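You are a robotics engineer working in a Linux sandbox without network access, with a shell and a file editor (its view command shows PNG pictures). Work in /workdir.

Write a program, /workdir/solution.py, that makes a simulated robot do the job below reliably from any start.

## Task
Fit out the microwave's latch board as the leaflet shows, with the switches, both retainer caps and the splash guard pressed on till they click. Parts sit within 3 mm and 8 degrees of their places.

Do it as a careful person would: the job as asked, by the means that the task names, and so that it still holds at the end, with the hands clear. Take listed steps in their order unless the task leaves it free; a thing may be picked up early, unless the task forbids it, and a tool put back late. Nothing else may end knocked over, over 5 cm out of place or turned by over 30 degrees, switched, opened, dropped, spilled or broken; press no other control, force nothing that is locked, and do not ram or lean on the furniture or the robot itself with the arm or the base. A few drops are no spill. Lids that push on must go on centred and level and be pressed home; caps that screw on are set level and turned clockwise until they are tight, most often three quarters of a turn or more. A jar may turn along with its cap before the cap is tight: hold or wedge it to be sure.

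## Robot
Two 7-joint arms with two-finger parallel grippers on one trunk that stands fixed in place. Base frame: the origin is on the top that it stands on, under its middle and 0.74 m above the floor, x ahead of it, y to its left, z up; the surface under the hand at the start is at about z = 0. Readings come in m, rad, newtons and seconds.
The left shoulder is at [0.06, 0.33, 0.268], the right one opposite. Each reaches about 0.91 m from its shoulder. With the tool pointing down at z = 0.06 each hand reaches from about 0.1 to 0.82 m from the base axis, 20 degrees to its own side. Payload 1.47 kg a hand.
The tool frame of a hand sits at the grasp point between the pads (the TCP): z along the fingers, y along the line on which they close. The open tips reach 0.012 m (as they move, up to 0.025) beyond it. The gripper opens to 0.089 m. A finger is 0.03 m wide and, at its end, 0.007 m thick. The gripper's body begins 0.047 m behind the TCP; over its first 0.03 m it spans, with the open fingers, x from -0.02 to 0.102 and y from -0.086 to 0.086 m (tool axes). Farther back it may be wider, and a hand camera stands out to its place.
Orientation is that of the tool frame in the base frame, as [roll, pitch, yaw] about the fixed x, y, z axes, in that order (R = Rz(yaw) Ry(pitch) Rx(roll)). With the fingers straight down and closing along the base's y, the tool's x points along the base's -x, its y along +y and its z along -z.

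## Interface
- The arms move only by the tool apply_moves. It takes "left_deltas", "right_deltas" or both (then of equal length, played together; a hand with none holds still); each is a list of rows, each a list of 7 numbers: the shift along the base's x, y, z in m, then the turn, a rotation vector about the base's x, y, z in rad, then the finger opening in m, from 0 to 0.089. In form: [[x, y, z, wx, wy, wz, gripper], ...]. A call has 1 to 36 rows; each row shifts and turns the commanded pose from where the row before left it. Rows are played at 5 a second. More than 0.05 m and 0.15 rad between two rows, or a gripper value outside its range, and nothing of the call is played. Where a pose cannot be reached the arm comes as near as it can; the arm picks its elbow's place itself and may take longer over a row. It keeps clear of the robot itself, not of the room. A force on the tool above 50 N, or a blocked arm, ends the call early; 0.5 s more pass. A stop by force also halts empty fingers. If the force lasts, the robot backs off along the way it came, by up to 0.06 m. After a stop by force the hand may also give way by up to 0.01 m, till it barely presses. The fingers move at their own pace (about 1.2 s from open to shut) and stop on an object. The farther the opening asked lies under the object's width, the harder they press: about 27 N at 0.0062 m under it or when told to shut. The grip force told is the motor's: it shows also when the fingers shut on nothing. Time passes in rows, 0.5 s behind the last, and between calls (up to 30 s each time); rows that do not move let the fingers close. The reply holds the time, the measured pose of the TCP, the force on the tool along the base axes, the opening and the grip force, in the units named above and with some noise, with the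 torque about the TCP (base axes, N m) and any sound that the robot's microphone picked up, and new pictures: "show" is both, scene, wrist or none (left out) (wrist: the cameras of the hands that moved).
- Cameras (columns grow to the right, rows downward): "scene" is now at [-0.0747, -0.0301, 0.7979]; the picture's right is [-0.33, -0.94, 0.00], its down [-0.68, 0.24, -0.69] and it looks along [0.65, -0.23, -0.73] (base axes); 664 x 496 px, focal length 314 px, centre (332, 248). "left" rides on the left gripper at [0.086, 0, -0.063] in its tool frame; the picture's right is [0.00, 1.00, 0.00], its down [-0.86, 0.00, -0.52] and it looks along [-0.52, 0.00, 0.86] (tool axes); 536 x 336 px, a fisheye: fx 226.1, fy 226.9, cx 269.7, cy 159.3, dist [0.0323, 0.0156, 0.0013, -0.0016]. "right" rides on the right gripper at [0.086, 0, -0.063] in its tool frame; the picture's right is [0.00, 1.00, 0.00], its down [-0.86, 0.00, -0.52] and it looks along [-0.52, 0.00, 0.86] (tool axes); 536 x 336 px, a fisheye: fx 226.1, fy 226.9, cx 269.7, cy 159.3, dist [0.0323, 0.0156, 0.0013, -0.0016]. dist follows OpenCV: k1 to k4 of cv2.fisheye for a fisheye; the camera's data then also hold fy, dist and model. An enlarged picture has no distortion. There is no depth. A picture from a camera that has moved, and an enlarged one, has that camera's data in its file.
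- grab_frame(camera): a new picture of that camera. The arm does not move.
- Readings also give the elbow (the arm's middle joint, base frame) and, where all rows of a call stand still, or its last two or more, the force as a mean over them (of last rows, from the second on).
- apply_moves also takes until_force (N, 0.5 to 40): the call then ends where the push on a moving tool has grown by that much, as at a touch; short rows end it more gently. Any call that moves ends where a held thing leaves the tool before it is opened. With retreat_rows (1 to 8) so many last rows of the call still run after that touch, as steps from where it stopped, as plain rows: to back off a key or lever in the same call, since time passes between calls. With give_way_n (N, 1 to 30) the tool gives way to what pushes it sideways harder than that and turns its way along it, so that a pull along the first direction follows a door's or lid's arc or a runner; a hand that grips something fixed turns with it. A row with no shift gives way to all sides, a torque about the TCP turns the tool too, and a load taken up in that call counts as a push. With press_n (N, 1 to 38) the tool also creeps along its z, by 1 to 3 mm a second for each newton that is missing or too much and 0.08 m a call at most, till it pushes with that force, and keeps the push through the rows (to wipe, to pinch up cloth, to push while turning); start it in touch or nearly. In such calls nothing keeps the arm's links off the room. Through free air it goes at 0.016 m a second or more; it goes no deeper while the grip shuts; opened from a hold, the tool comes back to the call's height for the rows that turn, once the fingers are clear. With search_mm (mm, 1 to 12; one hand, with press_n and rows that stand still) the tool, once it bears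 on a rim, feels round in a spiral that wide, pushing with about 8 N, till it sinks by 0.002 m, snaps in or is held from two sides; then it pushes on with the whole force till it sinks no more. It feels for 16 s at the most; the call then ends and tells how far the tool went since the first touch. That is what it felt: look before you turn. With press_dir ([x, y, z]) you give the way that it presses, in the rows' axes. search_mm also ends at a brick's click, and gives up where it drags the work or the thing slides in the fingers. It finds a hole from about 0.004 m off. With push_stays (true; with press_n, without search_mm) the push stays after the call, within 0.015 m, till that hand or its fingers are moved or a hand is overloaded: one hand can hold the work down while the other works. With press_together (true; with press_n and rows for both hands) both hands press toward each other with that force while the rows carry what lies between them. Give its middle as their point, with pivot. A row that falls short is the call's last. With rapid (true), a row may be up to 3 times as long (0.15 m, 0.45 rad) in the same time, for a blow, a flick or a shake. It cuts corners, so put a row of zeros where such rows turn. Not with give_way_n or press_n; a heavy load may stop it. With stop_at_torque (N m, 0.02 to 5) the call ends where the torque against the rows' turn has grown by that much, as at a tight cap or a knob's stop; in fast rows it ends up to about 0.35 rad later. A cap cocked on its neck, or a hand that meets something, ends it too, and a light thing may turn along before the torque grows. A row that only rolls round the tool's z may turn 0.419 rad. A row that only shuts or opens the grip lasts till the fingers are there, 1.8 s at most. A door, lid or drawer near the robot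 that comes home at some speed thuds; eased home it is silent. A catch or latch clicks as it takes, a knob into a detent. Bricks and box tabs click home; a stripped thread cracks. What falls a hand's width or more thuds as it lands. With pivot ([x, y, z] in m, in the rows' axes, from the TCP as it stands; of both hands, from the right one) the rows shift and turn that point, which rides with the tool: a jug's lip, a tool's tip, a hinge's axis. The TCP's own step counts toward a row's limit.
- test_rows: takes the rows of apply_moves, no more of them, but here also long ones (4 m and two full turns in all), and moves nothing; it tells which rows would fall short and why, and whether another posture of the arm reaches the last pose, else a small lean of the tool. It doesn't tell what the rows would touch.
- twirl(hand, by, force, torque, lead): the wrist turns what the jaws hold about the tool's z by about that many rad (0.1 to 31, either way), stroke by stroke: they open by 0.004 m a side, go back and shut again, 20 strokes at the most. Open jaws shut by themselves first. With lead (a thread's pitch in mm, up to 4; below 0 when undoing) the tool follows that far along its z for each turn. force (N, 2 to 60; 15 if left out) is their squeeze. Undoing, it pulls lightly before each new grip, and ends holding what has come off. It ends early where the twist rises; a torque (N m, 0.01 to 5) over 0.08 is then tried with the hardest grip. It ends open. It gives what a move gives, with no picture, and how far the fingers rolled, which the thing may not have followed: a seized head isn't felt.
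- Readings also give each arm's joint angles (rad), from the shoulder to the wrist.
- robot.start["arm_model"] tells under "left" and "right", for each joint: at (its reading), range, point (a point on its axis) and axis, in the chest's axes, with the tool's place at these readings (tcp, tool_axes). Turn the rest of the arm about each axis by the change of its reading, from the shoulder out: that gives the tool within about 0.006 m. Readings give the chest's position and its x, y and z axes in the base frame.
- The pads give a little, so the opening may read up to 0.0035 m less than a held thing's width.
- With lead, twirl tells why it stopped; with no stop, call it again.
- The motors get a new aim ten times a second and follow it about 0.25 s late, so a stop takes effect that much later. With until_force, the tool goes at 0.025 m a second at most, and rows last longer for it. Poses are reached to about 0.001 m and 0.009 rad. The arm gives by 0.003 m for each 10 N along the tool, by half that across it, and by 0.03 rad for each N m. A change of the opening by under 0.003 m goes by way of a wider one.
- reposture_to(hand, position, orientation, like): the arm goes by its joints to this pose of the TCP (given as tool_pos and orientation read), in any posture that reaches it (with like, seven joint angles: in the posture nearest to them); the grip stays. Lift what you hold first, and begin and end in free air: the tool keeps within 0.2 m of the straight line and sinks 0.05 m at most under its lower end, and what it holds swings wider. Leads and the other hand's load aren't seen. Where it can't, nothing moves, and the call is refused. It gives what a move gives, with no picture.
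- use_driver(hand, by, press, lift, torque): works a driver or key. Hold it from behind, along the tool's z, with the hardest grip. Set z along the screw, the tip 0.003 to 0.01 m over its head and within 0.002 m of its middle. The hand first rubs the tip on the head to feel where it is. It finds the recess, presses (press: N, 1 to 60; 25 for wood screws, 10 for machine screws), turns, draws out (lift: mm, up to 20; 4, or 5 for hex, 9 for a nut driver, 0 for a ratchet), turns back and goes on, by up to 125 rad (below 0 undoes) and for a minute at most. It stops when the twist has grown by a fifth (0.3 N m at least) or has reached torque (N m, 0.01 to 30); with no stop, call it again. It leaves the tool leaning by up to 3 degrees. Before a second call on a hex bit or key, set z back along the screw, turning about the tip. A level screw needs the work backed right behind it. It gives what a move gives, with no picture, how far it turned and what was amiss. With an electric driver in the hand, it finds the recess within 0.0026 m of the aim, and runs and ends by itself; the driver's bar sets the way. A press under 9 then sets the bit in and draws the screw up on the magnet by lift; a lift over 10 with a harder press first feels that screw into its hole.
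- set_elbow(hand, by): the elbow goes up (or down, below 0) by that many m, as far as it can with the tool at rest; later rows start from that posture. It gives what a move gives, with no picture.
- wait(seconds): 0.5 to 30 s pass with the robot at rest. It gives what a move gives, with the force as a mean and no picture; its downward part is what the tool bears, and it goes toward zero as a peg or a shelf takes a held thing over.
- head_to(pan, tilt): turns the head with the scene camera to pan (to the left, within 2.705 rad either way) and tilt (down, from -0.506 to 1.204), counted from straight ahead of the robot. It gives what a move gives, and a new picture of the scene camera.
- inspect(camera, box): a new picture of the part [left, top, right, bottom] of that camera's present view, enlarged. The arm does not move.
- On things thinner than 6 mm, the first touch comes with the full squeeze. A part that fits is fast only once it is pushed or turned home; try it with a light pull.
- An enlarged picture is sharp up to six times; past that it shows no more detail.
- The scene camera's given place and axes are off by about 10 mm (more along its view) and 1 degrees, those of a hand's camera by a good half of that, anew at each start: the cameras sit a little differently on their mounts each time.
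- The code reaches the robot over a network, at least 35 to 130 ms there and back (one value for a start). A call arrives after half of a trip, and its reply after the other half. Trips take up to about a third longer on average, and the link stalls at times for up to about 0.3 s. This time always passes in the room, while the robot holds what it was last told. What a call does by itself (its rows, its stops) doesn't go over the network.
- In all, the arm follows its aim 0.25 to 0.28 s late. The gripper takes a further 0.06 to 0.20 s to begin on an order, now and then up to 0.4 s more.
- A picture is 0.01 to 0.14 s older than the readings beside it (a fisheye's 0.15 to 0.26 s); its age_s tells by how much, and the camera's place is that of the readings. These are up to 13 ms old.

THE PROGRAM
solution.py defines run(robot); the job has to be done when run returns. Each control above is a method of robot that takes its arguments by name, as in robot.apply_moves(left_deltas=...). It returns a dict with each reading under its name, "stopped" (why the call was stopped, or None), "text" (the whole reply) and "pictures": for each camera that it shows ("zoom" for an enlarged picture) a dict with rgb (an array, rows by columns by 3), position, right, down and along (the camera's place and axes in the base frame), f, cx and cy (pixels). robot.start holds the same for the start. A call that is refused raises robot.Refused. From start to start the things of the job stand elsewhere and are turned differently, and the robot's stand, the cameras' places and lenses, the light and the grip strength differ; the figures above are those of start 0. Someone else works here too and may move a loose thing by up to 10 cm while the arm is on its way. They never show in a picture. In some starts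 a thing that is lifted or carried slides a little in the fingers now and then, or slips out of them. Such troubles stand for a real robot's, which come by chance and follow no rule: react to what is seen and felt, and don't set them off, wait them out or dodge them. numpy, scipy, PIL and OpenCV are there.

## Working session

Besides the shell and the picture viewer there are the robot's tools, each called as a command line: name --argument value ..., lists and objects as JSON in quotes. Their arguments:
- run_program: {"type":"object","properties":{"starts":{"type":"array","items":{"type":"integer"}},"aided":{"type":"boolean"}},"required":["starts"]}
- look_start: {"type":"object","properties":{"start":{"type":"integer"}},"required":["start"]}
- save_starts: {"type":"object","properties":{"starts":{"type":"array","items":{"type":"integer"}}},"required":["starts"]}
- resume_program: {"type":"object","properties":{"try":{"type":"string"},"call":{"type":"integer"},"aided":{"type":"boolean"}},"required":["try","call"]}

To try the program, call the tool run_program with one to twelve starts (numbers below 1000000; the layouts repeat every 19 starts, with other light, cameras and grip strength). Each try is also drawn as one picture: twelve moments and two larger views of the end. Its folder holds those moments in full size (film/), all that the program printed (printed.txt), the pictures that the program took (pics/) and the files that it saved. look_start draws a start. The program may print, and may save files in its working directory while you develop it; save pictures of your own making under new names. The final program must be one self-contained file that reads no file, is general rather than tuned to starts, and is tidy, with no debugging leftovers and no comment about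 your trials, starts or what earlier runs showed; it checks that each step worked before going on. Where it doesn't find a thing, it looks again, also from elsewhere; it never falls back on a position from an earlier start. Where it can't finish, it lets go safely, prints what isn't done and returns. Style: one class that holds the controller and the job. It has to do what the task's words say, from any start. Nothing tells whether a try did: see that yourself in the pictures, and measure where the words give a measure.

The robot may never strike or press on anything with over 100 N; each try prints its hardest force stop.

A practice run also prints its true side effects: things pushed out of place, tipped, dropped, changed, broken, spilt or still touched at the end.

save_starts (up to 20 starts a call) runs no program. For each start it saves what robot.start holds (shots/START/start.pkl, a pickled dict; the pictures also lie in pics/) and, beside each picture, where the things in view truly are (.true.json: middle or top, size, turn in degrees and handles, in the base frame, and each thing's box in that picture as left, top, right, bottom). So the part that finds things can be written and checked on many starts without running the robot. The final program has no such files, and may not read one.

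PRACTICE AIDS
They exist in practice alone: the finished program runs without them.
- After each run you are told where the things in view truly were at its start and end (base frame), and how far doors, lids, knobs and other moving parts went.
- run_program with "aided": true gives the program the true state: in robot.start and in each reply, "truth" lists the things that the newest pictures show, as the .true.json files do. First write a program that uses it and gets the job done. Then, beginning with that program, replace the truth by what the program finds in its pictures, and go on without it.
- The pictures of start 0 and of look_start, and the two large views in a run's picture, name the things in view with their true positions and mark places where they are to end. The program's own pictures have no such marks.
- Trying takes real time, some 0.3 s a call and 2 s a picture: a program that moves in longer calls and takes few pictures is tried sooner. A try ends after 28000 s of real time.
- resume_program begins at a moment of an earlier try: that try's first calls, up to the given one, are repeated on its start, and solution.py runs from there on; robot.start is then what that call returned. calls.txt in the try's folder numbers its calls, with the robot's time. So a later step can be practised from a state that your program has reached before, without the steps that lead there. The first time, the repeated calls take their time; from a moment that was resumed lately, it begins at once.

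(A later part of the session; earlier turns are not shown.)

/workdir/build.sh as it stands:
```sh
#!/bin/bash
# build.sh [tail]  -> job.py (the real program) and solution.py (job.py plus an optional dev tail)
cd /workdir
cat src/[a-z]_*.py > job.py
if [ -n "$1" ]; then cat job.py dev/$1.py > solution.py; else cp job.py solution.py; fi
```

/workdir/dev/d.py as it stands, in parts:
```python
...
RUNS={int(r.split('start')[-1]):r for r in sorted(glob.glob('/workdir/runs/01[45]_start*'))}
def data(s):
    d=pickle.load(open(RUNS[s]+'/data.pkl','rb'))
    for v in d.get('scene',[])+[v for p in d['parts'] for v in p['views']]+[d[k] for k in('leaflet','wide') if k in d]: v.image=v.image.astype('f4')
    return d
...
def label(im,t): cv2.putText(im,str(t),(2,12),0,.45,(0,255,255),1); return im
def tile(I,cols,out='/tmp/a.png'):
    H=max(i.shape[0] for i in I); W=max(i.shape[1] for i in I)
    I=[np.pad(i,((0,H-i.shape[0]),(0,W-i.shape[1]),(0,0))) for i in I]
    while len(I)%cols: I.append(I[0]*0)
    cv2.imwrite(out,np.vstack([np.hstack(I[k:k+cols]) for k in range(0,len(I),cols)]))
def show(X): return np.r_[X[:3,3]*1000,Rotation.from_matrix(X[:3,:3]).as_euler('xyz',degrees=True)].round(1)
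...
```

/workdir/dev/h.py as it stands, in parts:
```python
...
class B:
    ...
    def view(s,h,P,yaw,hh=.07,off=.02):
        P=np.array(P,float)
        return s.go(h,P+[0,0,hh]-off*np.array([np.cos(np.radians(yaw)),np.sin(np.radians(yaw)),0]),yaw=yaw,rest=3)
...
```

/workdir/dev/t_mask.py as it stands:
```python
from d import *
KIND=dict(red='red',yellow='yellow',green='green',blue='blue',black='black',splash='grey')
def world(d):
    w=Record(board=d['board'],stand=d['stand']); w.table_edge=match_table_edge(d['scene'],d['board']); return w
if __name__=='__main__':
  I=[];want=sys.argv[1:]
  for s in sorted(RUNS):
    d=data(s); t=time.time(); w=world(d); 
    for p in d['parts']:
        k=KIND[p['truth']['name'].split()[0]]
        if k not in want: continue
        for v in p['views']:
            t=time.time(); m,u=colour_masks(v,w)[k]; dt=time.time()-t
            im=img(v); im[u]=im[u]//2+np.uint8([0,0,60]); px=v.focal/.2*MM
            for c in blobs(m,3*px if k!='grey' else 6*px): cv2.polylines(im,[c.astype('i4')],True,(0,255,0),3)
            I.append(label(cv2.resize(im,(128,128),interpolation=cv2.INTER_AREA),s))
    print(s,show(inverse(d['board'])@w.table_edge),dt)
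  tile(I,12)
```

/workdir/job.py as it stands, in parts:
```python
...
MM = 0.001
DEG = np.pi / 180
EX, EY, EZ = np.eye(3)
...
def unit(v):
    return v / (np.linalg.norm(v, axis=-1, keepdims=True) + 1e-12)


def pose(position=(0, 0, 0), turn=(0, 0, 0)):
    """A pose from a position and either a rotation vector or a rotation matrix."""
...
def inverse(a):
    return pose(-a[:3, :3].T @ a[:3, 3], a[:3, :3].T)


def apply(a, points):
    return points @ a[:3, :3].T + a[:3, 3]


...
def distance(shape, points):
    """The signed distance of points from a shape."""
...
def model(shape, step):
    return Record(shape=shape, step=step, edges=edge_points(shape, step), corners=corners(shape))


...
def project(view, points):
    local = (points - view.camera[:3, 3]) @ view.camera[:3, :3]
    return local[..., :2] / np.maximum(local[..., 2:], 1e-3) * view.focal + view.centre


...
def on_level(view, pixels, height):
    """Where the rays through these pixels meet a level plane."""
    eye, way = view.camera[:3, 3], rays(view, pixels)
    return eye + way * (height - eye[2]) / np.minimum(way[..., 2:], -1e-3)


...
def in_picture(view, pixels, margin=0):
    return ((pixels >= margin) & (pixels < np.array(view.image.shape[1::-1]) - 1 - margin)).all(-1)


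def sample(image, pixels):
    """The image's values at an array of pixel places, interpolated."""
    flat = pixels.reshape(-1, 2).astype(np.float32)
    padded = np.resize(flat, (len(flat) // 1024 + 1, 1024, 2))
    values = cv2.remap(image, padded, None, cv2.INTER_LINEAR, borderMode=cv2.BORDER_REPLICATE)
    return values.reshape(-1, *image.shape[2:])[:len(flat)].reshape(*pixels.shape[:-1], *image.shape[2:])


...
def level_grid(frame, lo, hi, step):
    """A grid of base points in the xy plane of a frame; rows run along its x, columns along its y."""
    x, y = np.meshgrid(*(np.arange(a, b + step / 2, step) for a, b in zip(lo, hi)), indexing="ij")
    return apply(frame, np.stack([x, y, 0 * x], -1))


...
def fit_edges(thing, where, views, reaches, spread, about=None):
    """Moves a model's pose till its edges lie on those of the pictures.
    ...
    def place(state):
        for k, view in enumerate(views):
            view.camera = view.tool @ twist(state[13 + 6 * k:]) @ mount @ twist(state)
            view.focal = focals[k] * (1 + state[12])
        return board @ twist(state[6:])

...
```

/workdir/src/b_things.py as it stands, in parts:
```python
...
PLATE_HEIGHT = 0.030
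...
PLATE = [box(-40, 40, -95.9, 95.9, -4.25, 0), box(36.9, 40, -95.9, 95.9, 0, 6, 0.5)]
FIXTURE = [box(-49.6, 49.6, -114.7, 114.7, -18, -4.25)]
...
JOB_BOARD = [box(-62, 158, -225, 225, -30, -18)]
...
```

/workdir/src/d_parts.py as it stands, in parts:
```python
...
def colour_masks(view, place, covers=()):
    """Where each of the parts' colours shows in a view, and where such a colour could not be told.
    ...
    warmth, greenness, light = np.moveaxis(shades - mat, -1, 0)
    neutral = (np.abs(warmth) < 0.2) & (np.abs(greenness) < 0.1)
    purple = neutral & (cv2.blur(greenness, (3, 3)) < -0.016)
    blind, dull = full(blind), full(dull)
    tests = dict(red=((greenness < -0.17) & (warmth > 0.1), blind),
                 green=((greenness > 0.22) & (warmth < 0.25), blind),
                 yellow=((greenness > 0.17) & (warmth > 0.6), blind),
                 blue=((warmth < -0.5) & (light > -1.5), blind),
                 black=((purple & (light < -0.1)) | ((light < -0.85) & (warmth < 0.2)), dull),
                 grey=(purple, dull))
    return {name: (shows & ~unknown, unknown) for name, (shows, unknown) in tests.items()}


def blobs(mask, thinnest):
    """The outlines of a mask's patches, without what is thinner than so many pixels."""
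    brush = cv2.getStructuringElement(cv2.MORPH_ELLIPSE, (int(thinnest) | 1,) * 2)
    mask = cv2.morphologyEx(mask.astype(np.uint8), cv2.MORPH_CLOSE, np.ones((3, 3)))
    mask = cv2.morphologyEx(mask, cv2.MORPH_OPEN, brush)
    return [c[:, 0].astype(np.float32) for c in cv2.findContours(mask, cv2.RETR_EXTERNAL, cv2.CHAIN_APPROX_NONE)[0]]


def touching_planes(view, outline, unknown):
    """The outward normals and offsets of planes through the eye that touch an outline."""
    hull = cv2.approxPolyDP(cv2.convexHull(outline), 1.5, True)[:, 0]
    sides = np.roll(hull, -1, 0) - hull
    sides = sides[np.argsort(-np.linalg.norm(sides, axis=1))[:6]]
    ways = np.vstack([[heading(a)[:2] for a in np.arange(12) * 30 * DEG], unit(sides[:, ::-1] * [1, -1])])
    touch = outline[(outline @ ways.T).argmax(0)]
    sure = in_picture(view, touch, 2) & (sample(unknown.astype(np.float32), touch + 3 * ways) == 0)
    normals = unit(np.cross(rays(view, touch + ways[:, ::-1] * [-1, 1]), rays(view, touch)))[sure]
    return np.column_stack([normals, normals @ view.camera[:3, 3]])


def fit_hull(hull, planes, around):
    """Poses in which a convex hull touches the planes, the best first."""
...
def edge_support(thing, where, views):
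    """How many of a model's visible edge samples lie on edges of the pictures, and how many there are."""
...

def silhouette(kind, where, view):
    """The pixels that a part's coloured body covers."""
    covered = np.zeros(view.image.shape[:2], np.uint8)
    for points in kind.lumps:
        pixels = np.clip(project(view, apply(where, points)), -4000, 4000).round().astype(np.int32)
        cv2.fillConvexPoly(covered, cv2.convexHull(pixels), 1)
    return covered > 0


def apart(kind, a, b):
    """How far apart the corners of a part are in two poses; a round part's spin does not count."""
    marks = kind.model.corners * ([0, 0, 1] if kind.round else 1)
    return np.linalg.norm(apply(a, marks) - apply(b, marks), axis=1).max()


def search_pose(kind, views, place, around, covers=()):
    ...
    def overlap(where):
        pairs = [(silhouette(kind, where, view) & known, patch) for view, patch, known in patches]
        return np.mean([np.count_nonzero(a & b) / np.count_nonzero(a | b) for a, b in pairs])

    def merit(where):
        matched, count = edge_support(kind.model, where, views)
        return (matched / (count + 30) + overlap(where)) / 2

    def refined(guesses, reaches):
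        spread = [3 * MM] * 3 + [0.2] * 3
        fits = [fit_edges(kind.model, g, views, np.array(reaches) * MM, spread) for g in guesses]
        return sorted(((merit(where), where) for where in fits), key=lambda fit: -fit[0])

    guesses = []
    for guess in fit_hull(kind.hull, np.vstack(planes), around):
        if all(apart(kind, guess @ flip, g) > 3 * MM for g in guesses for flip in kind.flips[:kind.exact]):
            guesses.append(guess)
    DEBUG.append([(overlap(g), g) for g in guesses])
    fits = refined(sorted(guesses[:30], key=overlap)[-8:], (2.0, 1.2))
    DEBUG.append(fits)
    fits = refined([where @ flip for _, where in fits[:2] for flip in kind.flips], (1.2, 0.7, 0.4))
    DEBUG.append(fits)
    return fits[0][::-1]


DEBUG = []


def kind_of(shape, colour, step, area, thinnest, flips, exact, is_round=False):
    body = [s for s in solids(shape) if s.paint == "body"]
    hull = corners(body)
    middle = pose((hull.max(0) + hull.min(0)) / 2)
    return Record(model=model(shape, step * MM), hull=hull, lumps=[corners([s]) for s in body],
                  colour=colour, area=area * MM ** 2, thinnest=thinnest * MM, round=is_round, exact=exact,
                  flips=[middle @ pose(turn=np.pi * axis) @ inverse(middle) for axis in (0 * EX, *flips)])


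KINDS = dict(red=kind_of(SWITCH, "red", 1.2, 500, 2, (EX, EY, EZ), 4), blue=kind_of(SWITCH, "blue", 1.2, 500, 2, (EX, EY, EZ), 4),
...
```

View /tmp/a.png

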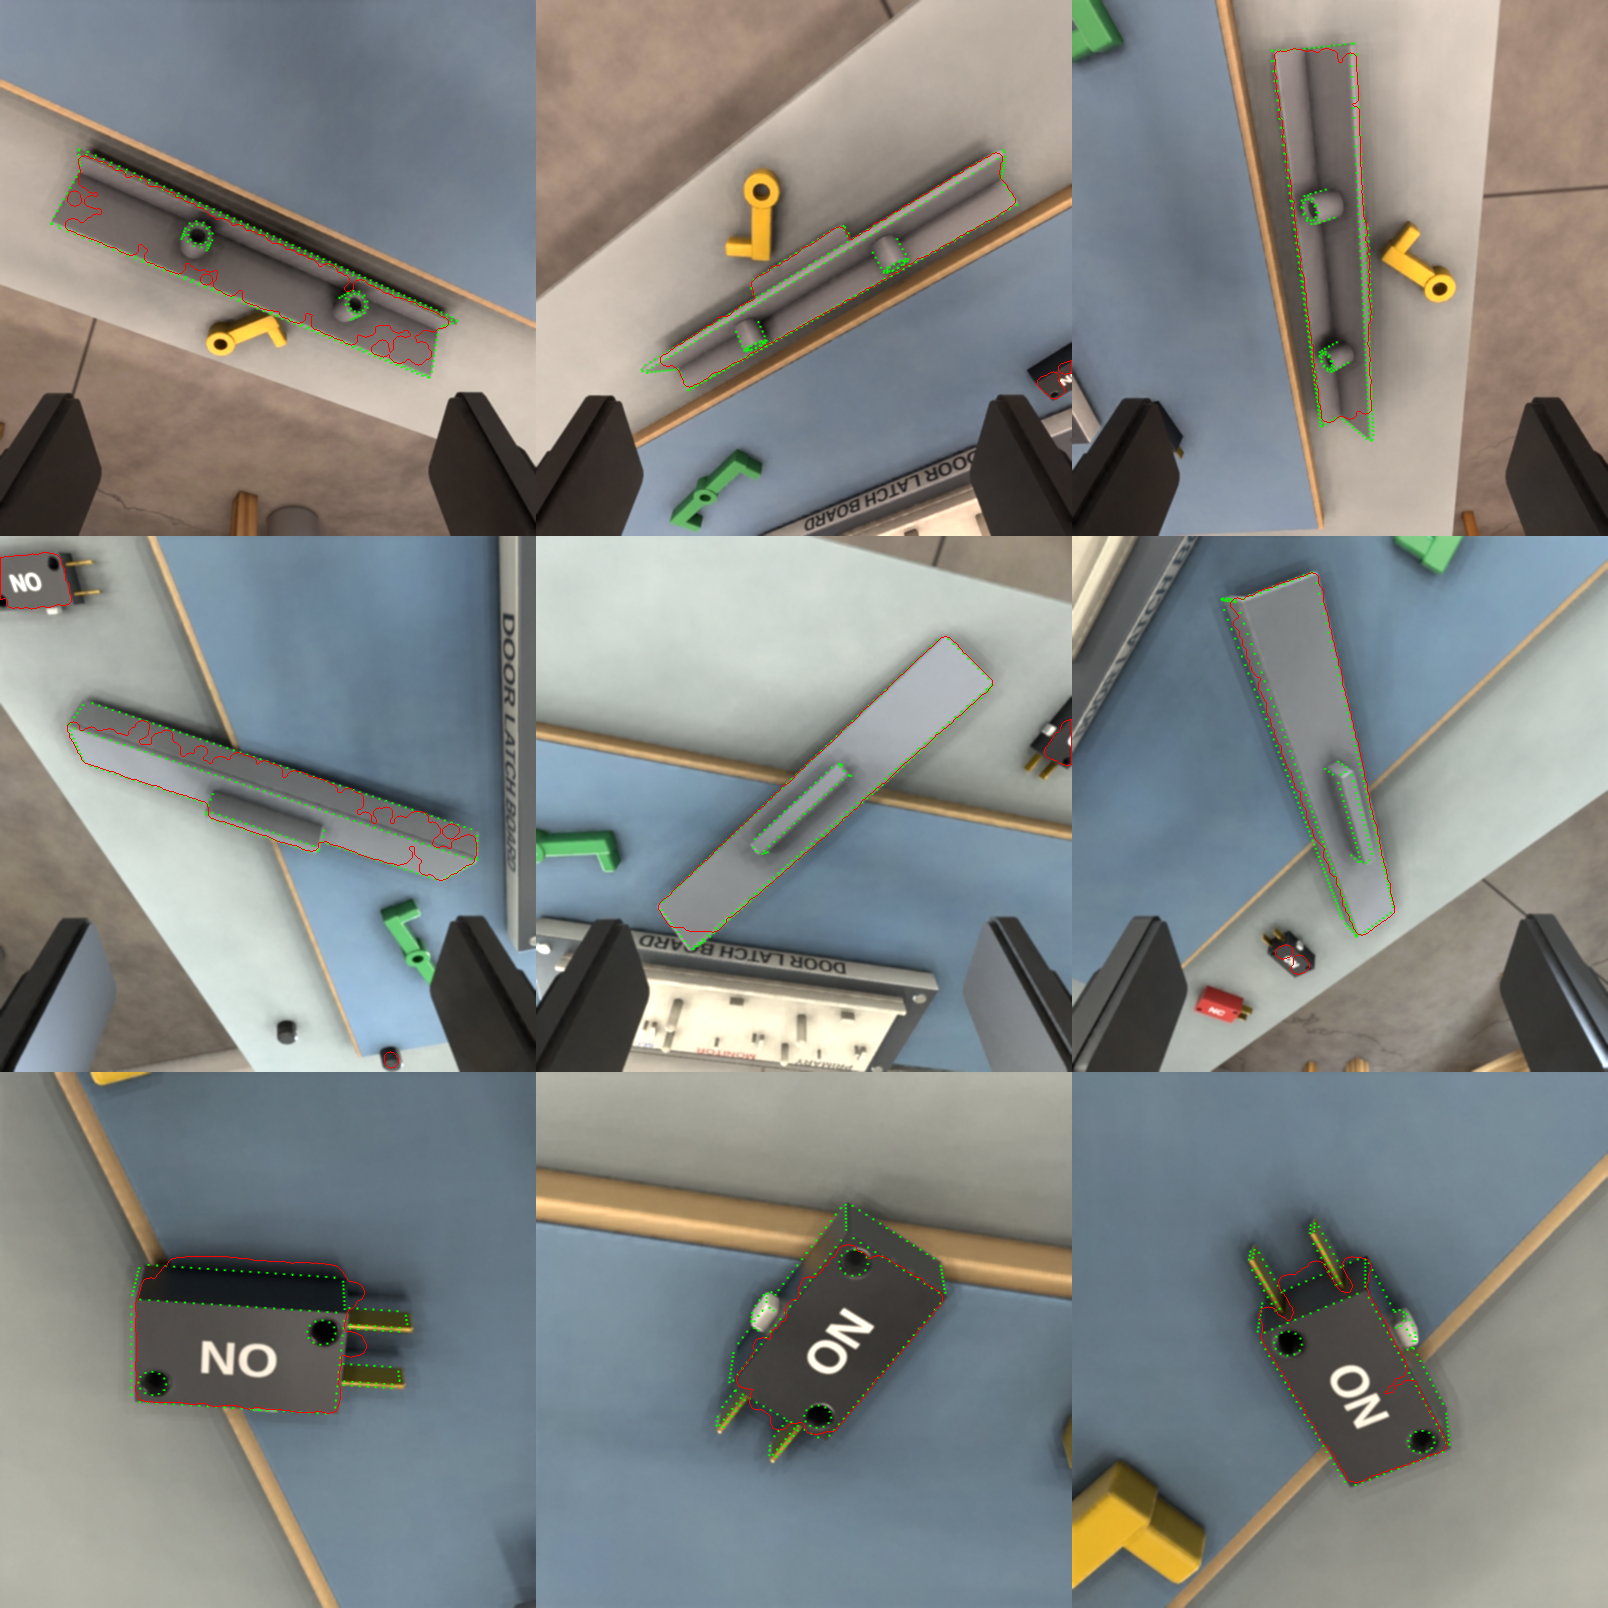

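```bash
cd /workdir && python - <<'E'
p='src/d_parts.py'; s=open(p).read()
a=s.index("    def merit(where):"); b=s.index("DEBUG = []")
s=s[:a]+'''    def merit(where):
        matched, count = edge_support(kind.model, where, views)
        sunk = -ground_room(place.board, apply(where, kind.model.corners)).min()
        return (2 * matched / (count + 30) + overlap(where)) / 3 - 20 * max(0, sunk - 2 * MM)

    def refined(guesses, reaches):
        fits = [fit_edges(kind.model, g, views, np.array(reaches) * MM, [3 * MM] * 3 + [0.2] * 3, g @ kind.middle)
                for g in guesses]
        return sorted(((merit(where), where) for where in fits), key=lambda fit: -fit[0])

    def distinct(poses, count):
        kept = []
        for where in poses:
            if len(kept) < count and all(apart(kind, where @ f, k) > 3 * MM for k in kept for f in kind.flips[:kind.exact]):
                kept.append(where)
        return kept

    guesses = sorted(distinct(fit_hull(kind.hull, np.vstack(planes), around), 20), key=overlap, reverse=True)
    DEBUG.append([(overlap(g), g) for g in guesses])
    centre, length = apply(guesses[0], kind.middle[:3, 3]), guesses[0][:3, 1]
    across = unit(np.cross(length, EZ))
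    level = pose(centre, np.array([across, length, np.cross(across, length)]).T)
    rolled = [level @ pose(turn=end * EZ) @ pose(turn=roll * EY) @ inverse(kind.middle)
              for end, roll in product((0, np.pi), np.arange(16) * np.pi / 8)]
    fits = refined(distinct(guesses[:5] + rolled, 40), (3.5, 2.2))
    fits = refined(distinct([where for _, where in fits], 6), (2.0, 1.2))
    DEBUG.append(fits)
    fits = refined([where @ flip for where in distinct([where for _, where in fits], 2) for flip in kind.flips], (1.2, 0.7, 0.4))
    DEBUG.append(fits)
    return fits[0][::-1]


'''+s[b:]
s=s.replace("exact=exact,","exact=exact, middle=middle,")
s=s.replace("def silhouette(",'''def ground_room(board, points):
    """How far points are from the table, the job board and the latch board."""
    return np.minimum(points[..., 2], distance(JOB_BOARD + FIXTURE[:1] + PLATE, apply(inverse(board), points)))


def silhouette(''')
open(p,'w').write(s)
E
./build.sh; cd dev; export OMP_NUM_THREADS=1 OPENBLAS_NUM_THREADS=1; python t_pose.py guard,cap,blue > /tmp/1.txt & python t_pose.py black,yellow,red > /tmp/2.txt; wait; sort -k2,2 -s /tmp/1.txt /tmp/2.txt | awk '/guard|<<</ || substr($3,3)+0<0.7 || substr($3,3)-$5<0.04'
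```

```text
 3 black  q=0.68 next 0.63 d=[-0.02  0.09  0.39] tilt   0.8/  0 dyaw    0.4 low   0.2 rank [0]/6 t=1.6 
12 black  q=0.56 next 0.56 d=[0.06 0.13 4.9 ] tilt  89.7/ 90 dyaw    0.5 low   4.2 rank [0]/5 t=1.6 
14 black  q=0.66 next 0.61 d=[-0.47 -0.27  0.82] tilt   0.4/  0 dyaw   -0.2 low  12.6 rank [0]/8 t=2.1 
 3 blue   q=0.70 next 0.69 d=[ 0.09 -0.27  0.44] tilt  90.1/ 90 dyaw   -0.2 low   0.4 rank [0]/10 t=1.9 
10 blue   q=0.59 next 0.59 d=[-0.4   0.7   7.58] tilt  44.4/ 42 dyaw   -2.4 low   6.6 rank [0]/6 t=1.6 
16 blue   q=0.52 next 0.51 d=[-1.51  0.17  5.55] tilt  77.8/  0 dyaw    1.3 low   1.1 rank [0]/17 t=1.9 <<<<
 2 cap    q=0.62 next 0.60 d=[ 0.38  0.34 -1.05] tilt   8.9/  0 dyaw  139.1 low  10.1 rank [0]/3 t=1.3 <<<<
 3 cap    q=0.63 next 0.58 d=[-0.09  0.08 -0.03] tilt   1.1/  0 dyaw   79.0 low  12.1 rank [0]/4 t=1.2 
10 cap    q=0.55 next 0.55 d=[-0.07 -0.3   8.9 ] tilt  93.8/  0 dyaw  -64.1 low   7.2 rank [0]/4 t=1.0 <<<<
10 cap    q=0.58 next 0.55 d=[ 0.61 -0.36  8.47] tilt  13.4/  0 dyaw   96.2 low   7.2 rank [1]/3 t=1.0 <<<<
12 cap    q=0.63 next 0.57 d=[ 0.43 -0.22 -1.23] tilt   2.1/  0 dyaw -151.4 low  10.8 rank [0]/7 t=1.2 
 0 guard  q=0.81 next 0.77 d=[ 0.15  0.   -0.34] tilt   0.2/  0 dyaw   -0.1 low  12.3 rank [0]/5 t=3.4 
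 1 guard  q=0.76 next 0.68 d=[-0.03 -0.1   0.76] tilt 130.4/130 dyaw    0.0 low   0.1 rank []/10 t=3.0 
 2 guard  q=0.66 next 0.55 d=[-0.16 -0.36 -1.13] tilt  32.4/ 33 dyaw    0.3 low  -1.0 rank [0]/8 t=3.3 
 3 guard  q=0.75 next 0.73 d=[ 0.42 -0.03 -0.47] tilt   0.3/  0 dyaw    0.3 low  12.2 rank [0]/7 t=3.2 
 4 guard  q=0.82 next 0.75 d=[ 0.55  0.22 -0.47] tilt   0.7/  0 dyaw    0.1 low  12.2 rank [0]/5 t=2.6 
 5 guard  q=0.82 next 0.59 d=[-0.44 -0.43  0.23] tilt  24.4/ 25 dyaw   -0.1 low   1.0 rank [0]/10 t=2.7 
 6 guard  q=0.79 next 0.72 d=[ 0.23  0.03 -0.56] tilt   2.0/  0 dyaw    0.0 low  -0.3 rank [0]/7 t=2.9 
 7 guard  q=0.76 next 0.72 d=[-0.62  0.4  -0.59] tilt   0.1/  0 dyaw    0.0 low   0.1 rank [0]/9 t=2.7 
 8 guard  q=0.79 next 0.73 d=[ 0.41  0.28 -0.31] tilt   0.3/  0 dyaw    0.4 low   0.2 rank [1]/8 t=2.7 
 9 guard  q=0.82 next 0.73 d=[ 0.43 -0.12 -0.1 ] tilt   0.5/  0 dyaw    0.0 low  12.5 rank [0]/7 t=2.6 
10 guard  q=0.59 next 0.55 d=[-0.55 -8.91  2.2 ] tilt  19.2/  0 dyaw   -0.7 low  10.8 rank []/20 t=2.7 <<<<
12 guard  q=0.79 next 0.66 d=[ 0.24  0.63 -0.69] tilt  57.7/ 55 dyaw    0.6 low  -0.9 rank [0]/14 t=3.0 
13 guard  q=0.80 next 0.75 d=[ 0.46 -0.11  0.04] tilt   0.2/  0 dyaw   -0.1 low  12.6 rank [0]/6 t=3.2 
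14 guard  q=0.81 next 0.68 d=[-0.73 -0.01 -0.49] tilt   0.8/  0 dyaw    0.5 low  12.0 rank [0]/7 t=3.1 
16 guard  q=0.77 next 0.70 d=[ 0.34  0.2  -0.39] tilt   0.2/  0 dyaw    0.3 low   0.2 rank [0]/6 t=3.1 
17 guard  q=0.77 next 0.77 d=[ 0.36  0.17 -1.02] tilt   1.3/  0 dyaw  179.8 low  -0.4 rank [0]/13 t=3.5 
10 red    q=0.57 next 0.56 d=[-0.93 -0.04  7.71] tilt  24.1/  0 dyaw    3.6 low   3.3 rank [1]/10 t=1.6 <<<<
12 yellow q=0.68 next 0.43 d=[ 0.27 -0.1   0.86] tilt   0.3/  0 dyaw    0.5 low   1.0 rank [0]/17 t=2.5 
```

```bash
cd /workdir && python - <<'E'
p='src/d_parts.py'; s=open(p).read()
s=s.replace("                 grey=(purple, dull))","                 dark=((light < -0.45) & (np.abs(warmth + 0.04) < 0.2), dull), grey=(purple & (light > -1.2), dull))")
s=s.replace("def touching_planes(",'''def sightings(view, place, covers=()):
    """The patches in a view that may be parts: colour, middle, area and outline on the table."""
    masks, found = colour_masks(view, place, covers), []
    pixel = view.focal / np.linalg.norm(place.board[:3, 3] - view.camera[:3, 3])
    for colour, mask, thinnest, least, most in (("grey", "grey", 12, 2200, 12000), ("black", "dark", 7, 70, 1500),
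                                                *((c, c, 3, 90, 2500) for c in ("red", "blue", "yellow", "green"))):
        for pixels in blobs(masks[mask][0], thinnest * MM * pixel):
            height = 0.014 if colour == "grey" else 0.006
            if ground_room(place.board, on_level(view, pixels.mean(0), 0.009)) < 0:
                height += 0.03 if ground_room(place.board, on_level(view, pixels.mean(0), 0.024)) < 0 else 0.012
            outline = on_level(view, pixels, height)
            flat = (outline[:, :2] / MM).astype(np.float32)
            area, (middle, sides, _) = cv2.contourArea(flat), cv2.minAreaRect(flat)
            spot = np.r_[np.array(middle) * MM, height]
            if least < area < most and (100 < max(sides) < 230) == (colour == "grey"):
                found.append(Record(colour=colour, spot=spot, area=area * MM ** 2, outline=outline,
                                    whole=in_picture(view, pixels, 2).all(), kind=None, where=None))
    return found


def touching_planes(''')
open(p,'w').write(s)
E
./build.sh; cd dev; cat > t_surv.py <<'E'
from t_mask import *
I=[]
for s in sorted(RUNS):
    d=data(s); w=world(d); B=d['board']
    P=level_grid(B@pose([0,0,-.018]),[-.16,-.42],[.26,.42],.002); out=np.zeros(P.shape,'f4'); F=[]
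    for v in d['scene']:
        u=project(v,P); m=in_picture(v,u); out[m]=sample(v.image,u)[m]; F+=sightings(v,w)
    im=np.ascontiguousarray(out[...,::-1].astype('u1'))
    for f in F:
        q=(apply(inverse(B),f.outline)[:,:2]-[-.16,-.42])/.002; cv2.polylines(im,[q[:,::-1].astype('i4')],True,dict(black=(0,255,0),grey=(255,0,255)).get(f.colour,(255,255,255)),1)
    I.append(label(np.ascontiguousarray(im[::-1,::-1]),s)); txt=[]; used=set()
    for t in d['things']:
        if 'latch' in t['name']: continue
        c=KIND[t['name'].split()[0]]; e=[(np.linalg.norm((f.spot-t['centre'])[:2]),i) for i,f in enumerate(F) if f.colour==c]
        near=[i for x,i in e if x<(.02 if c!='grey' else .06)]; used|=set(near)
        if not near: txt.append('MISS '+t['name'])
        else: txt.append(f"{t['name'][:3]}{'C' if 'cap' in t['name'] else ''} {min(e)[0]*1000:.0f}/{F[min(e)[1]].area*1e6:.0f}")
    print(s,', '.join(sorted(txt)),'| extra',[(f.colour,round(f.area*1e6)) for i,f in enumerate(F) if i not in used])
tile(I,4)
E
python t_surv.py
```

```text
0 bla 13/411, blaC 3/193, blaC 4/219, blu 3/469, gre 3/900, red 10/590, spl 5/5238, yel 2/411 | extra [('black', 651), ('black', 212), ('black', 93), ('black', 86)]
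1 bla 9/138, blaC 2/206, blaC 4/248, blu 9/546, gre 4/1037, red 2/561, spl 9/5505, yel 8/379 | extra [('black', 1429)]
2 bla 8/105, blaC 5/195, blaC 6/209, blu 9/339, gre 4/1154, red 9/648, spl 9/4258, yel 4/510 | extra [('grey', 8841), ('green', 188), ('black', 1194), ('black', 265)]
3 bla 12/250, blaC 2/186, blaC 3/241, blu 4/331, gre 0/1083, red 7/647, spl 6/6378, yel 5/439 | extra [('grey', 10270), ('black', 697)]
4 bla 8/101, blaC 1/178, blaC 8/191, blu 3/454, gre 5/940, red 8/604, spl 8/5788, yel 1/446 | extra [('black', 81)]
5 bla 9/143, blaC 3/146, blaC 4/233, blu 9/517, gre 5/883, red 9/593, spl 7/4773, yel 7/402 | extra [('black', 792), ('black', 82)]
6 bla 5/157, blaC 3/253, blaC 3/256, blu 8/332, gre 4/1122, red 3/621, spl 8/6388, yel 13/541 | extra [('grey', 5452), ('black', 179), ('black', 311)]
7 bla 9/196, blaC 1/256, blaC 2/270, blu 7/556, gre 7/1245, red 3/651, spl 4/5056, yel 3/599 | extra [('black', 776), ('black', 819), ('black', 125)]
8 bla 10/80, blaC 3/183, blaC 6/216, blu 4/413, gre 5/1027, red 5/501, spl 9/5064, yel 9/475 | extra [('black', 80), ('black', 208), ('black', 174), ('black', 124), ('black', 239), ('black', 167), ('black', 509), ('black', 114)]
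9 MISS black door switch, blaC 1/245, blaC 5/263, blu 6/515, gre 9/871, red 10/671, spl 7/6004, yel 5/486 | extra [('black', 147), ('black', 83)]
10 MISS black retainer cap, bla 11/469, blaC 9/122, blu 14/495, gre 5/1074, red 16/616, spl 8/5069, yel 8/409 | extra [('black', 112), ('grey', 8349)]
12 bla 2/385, blaC 5/178, blaC 6/205, blu 3/608, gre 1/1084, red 1/626, spl 3/3654, yel 6/549 | extra [('grey', 11115)]
13 bla 11/204, blaC 3/225, blaC 3/234, blu 6/620, gre 2/1057, red 2/645, spl 5/6374, yel 1/511 | extra [('grey', 5994), ('black', 107), ('black', 335), ('black', 200), ('black', 154)]
14 bla 10/180, blaC 2/265, blaC 7/219, blu 5/531, gre 2/1115, red 6/646, spl 8/6268, yel 4/400 | extra [('grey', 5027), ('black', 71), ('black', 160), ('black', 85), ('black', 86), ('black', 70), ('black', 104), ('black', 162)]
16 MISS black door switch, blaC 5/185, blaC 9/217, blu 7/500, gre 6/1117, red 3/528, spl 7/4738, yel 2/268 | extra [('black', 151), ('black', 261), ('black', 284), ('black', 161), ('black', 818)]
17 bla 1/493, blaC 6/192, blaC 9/225, blu 4/399, gre 5/1030, red 8/657, spl 10/5234, yel 1/540 | extra []
```

View /tmp/a.png

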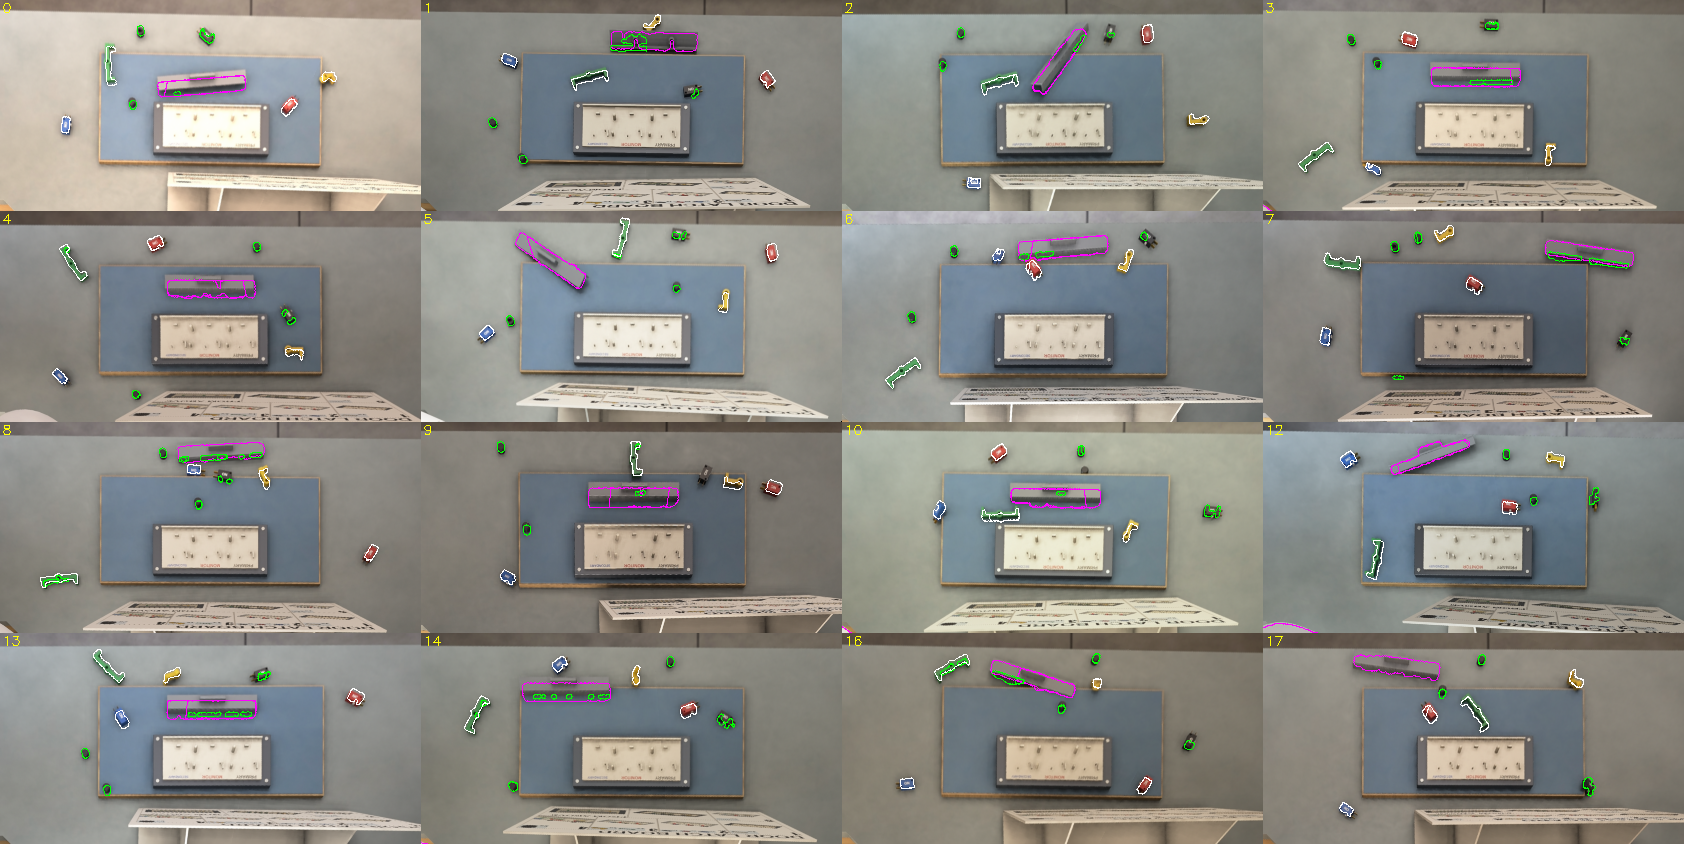

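```bash
cd /workdir && python - <<'E'
p='src/d_parts.py'; s=open(p).read()
s=s.replace("                 dark=((light < -0.45) & (np.abs(warmth + 0.04) < 0.2), dull), grey=(purple & (light > -1.2), dull))","                 grey=(purple, dull))")
a=s.index("def sightings("); b=s.index("def touching_planes(")
s=s[:a]+'''def sightings(view, place, covers=()):
    """The patches in a view that may be parts, with their colours, places, areas and outlines."""
    masks, found = colour_masks(view, place, covers), []
    pixel = MM * view.focal / np.linalg.norm(place.board[:3, 3] - view.camera[:3, 3])
    for colour, (mask, unknown) in masks.items():
        thinnest, least, most = dict(grey=(12, 2200, 9000), black=(6, 60, 1500)).get(colour, (3, 90, 2500))
        for pixels in blobs(mask, thinnest * pixel, 4 * pixel):
            level = next((z for z in (PLATE_HEIGHT, 0.012)
                          if ground_room(place.board, on_level(view, pixels.mean(0), z - MM)) < 0), 0)
            outline = on_level(view, pixels, level + (0.014 if colour == "grey" else 0.006))
            flat = (outline[:, :2] / MM).astype(np.float32)
            area, (middle, sides, turn) = cv2.contourArea(flat), cv2.minAreaRect(flat)
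            if least < area < most and (100 < max(sides) < 230) == (colour == "grey"):
                found.append(Record(colour=colour, spot=np.r_[np.array(middle) * MM, outline[0, 2]],
                                    area=area * MM ** 2, outline=outline, kind=None, where=None, doubtful=False,
                                    yaw=turn * DEG + (sides[0] > sides[1]) * np.pi / 2))
    return found


def merge_sightings(found):
    """One sighting for each patch; dark patches on the guard or on a coloured part are doubtful."""
    kept = []
    for new in sorted(found, key=lambda f: (f.colour == "black", -f.area)):
        on = [old.colour for old in kept
              if cv2.pointPolygonTest(cv2.convexHull(old.outline[:, :2].astype(np.float32)), new.spot[:2], True) > -2 * MM]
        new.doubtful = new.colour == "black" and bool(on)
        if new.colour not in on:
            kept.append(new)
    return kept


'''+s[b:]
a=s.index("def blobs("); b=s.index("def sightings(")
s=s[:a]+'''def blobs(mask, thinnest, gap=3):
    """The outlines of a mask's patches, with small gaps closed and without what is thinner than so many pixels."""
    mask = mask.astype(np.uint8)
    for operation, size in ((cv2.MORPH_CLOSE, gap), (cv2.MORPH_OPEN, thinnest)):
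        mask = cv2.morphologyEx(mask, operation, cv2.getStructuringElement(cv2.MORPH_ELLIPSE, (int(size) | 1,) * 2))
    return [c[:, 0].astype(np.float32) for c in cv2.findContours(mask, cv2.RETR_EXTERNAL, cv2.CHAIN_APPROX_NONE)[0]]


'''+s[b:]
s=s.replace("black=((purple & (light < -0.1)) | ((light < -0.85) & (warmth < 0.2)), dull),","black=((purple & (light < -0.1)) | (neutral & (light < -0.6)) | ((light < -0.85) & (warmth < 0.2)), dull),")
open(p,'w').write(s)
p='dev/t_surv.py'; s=open(p).read()
s=s.replace("    for v in d['scene']:\n","""    M=model(PLATE+FIXTURE[:1]+JOB_BOARD,4*MM); t0=time.time()
    A=fit_edges(M,B,d['scene'],np.array([8,6,4,3,2,1.5])*MM,[.005]*3+[.02]*3); fix=B@inverse(A); print(show(inverse(B)@A),round(time.time()-t0,2),end=' ')
    for v in d['scene']: v.camera=fix@v.camera
    w=world(d)
    for v in d['scene']:
""").replace("    im=np.ascontiguousarray(out","    F=merge_sightings(F)\n    im=np.ascontiguousarray(out").replace("if i not in used]","if i not in used and not f.doubtful]").replace("{F[min(e)[1]].area*1e6:.0f}","{F[min(e)[1]].area*1e6:.0f}{'?' if F[min(e)[1]].doubtful else ''}")
open(p,'w').write(s)
E
./build.sh; cd dev; python t_surv.py
```

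```text
[ 0.6 -1.1 -8.5  0.8  0.9 -0.5] 0.11 0 bla 3/486, blaC 1/188, blaC 4/196, blu 4/478, gre 2/928, red 3/618, spl 2/5456, yel 11/435 | extra []
[  3.5  -0.2 -11.7  -0.4   0.6  -1. ] 0.08 1 bla 3/548, blaC 3/212, blaC 3/243, blu 2/573, gre 3/1086, red 7/582, spl 1/6162, yel 3/396 | extra []
[-1.6 -2.3 -3.1  1.1  1.2  1. ] 0.08 2 bla 3/252, blaC 3/220, blaC 4/197, blu 4/340, gre 2/1185, red 3/693, spl 4/4523, yel 2/537 | extra [('black', 90)]
[-5.1 -1.5  2.5 -0.4  0.9 -0.9] 0.07 3 bla 4/464, blaC 2/197, blaC 3/208, blu 4/329, gre 0/1095, red 2/665, spl 1/6417, yel 3/439 | extra []
[ 0.9  0.6 -6.9  0.7  1.8  0.3] 0.08 4 bla 3/479, blaC 4/102, blaC 4/190, blu 5/460, gre 4/982, red 6/656, spl 1/6157, yel 3/464 | extra []
[  4.2  -1.1 -10.1  -0.3   0.5  -0.9] 0.08 5 bla 7/396, blaC 3/199, blaC 4/230, blu 4/536, gre 5/935, red 3/611, spl 9/4983, yel 6/414 | extra [('black', 470)]
[-8.7  0.9  7.6 -0.4  0.1 -0.3] 0.12 6 bla 6/492, blaC 1/229, blaC 1/242, blu 10/382, gre 1/1110, red 6/701, spl 5/6274, yel 13/530 | extra [('grey', 5754)]
[-2.6 -1.3 -2.2  0.3 -1.3 -0.2] 0.09 7 bla 8/541, blaC 0/233, blaC 1/229, blu 7/548, gre 7/1214, red 5/646, spl 2/4978, yel 3/589 | extra [('black', 74), ('black', 61), ('black', 61)]
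[  8.7   0.9 -17.8   0.5   1.3  -0.1] 0.11 8 bla 11/467, blaC 2/207, blaC 4/216, blu 10/445, gre 1/1070, red 6/540, spl 1/5538, yel 12/529 | extra []
[-5.9 -1.7  6.3  0.8  0.   0.3] 0.09 9 bla 7/469, blaC 1/237, blaC 4/254, blu 7/506, gre 9/866, red 8/673, spl 8/5974, yel 5/485 | extra [('black', 252), ('black', 206), ('black', 93)]
[-5.5 -2.3  3.1 -0.5 -0.2 -1.2] 0.08 10 bla 1/461, blaC 6/175, blaC 7/91, blu 13/496, gre 3/1070, red 11/621, spl 3/6069, yel 2/404 | extra [('grey', 8610)]
[-4.6 -2.   1.5  0.2  0.8 -0.8] 0.12 12 bla 14/301, blaC 2/200, blaC 4/221, blu 8/618, gre 0/1084, red 6/639, spl 7/3688, yel 4/558 | extra [('black', 176)]
[-2.9 -0.6  0.8  0.   1.   0.1] 0.09 13 bla 10/469, blaC 1/214, blaC 1/226, blu 2/630, gre 4/1080, red 6/659, spl 2/6533, yel 6/523 | extra [('grey', 6155)]
[-2.6 -0.5 -1.   0.1  1.6 -0.4] 0.11 14 bla 4/497, blaC 1/219, blaC 3/209, blu 5/554, gre 3/1147, red 4/665, spl 9/6706, yel 12/419 | extra [('grey', 5000)]
[  3.6  -3.2 -11.8   1.2   0.7  -0.4] 0.08 16 bla 2/456, blaC 2/227, blaC 4/220, blu 4/509, gre 2/1157, red 6/564, spl 2/4971, yel 10/284 | extra [('black', 144), ('black', 81), ('black', 66)]
[ 2.4 -2.4 -8.6  0.6  1.9  0.2] 0.14 17 bla 4/612, blaC 3/242, blaC 4/221, blu 6/408, gre 2/1128, red 3/695, spl 1/5618, yel 14/584 | extra [('grey', 2511), ('black', 820)]
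```

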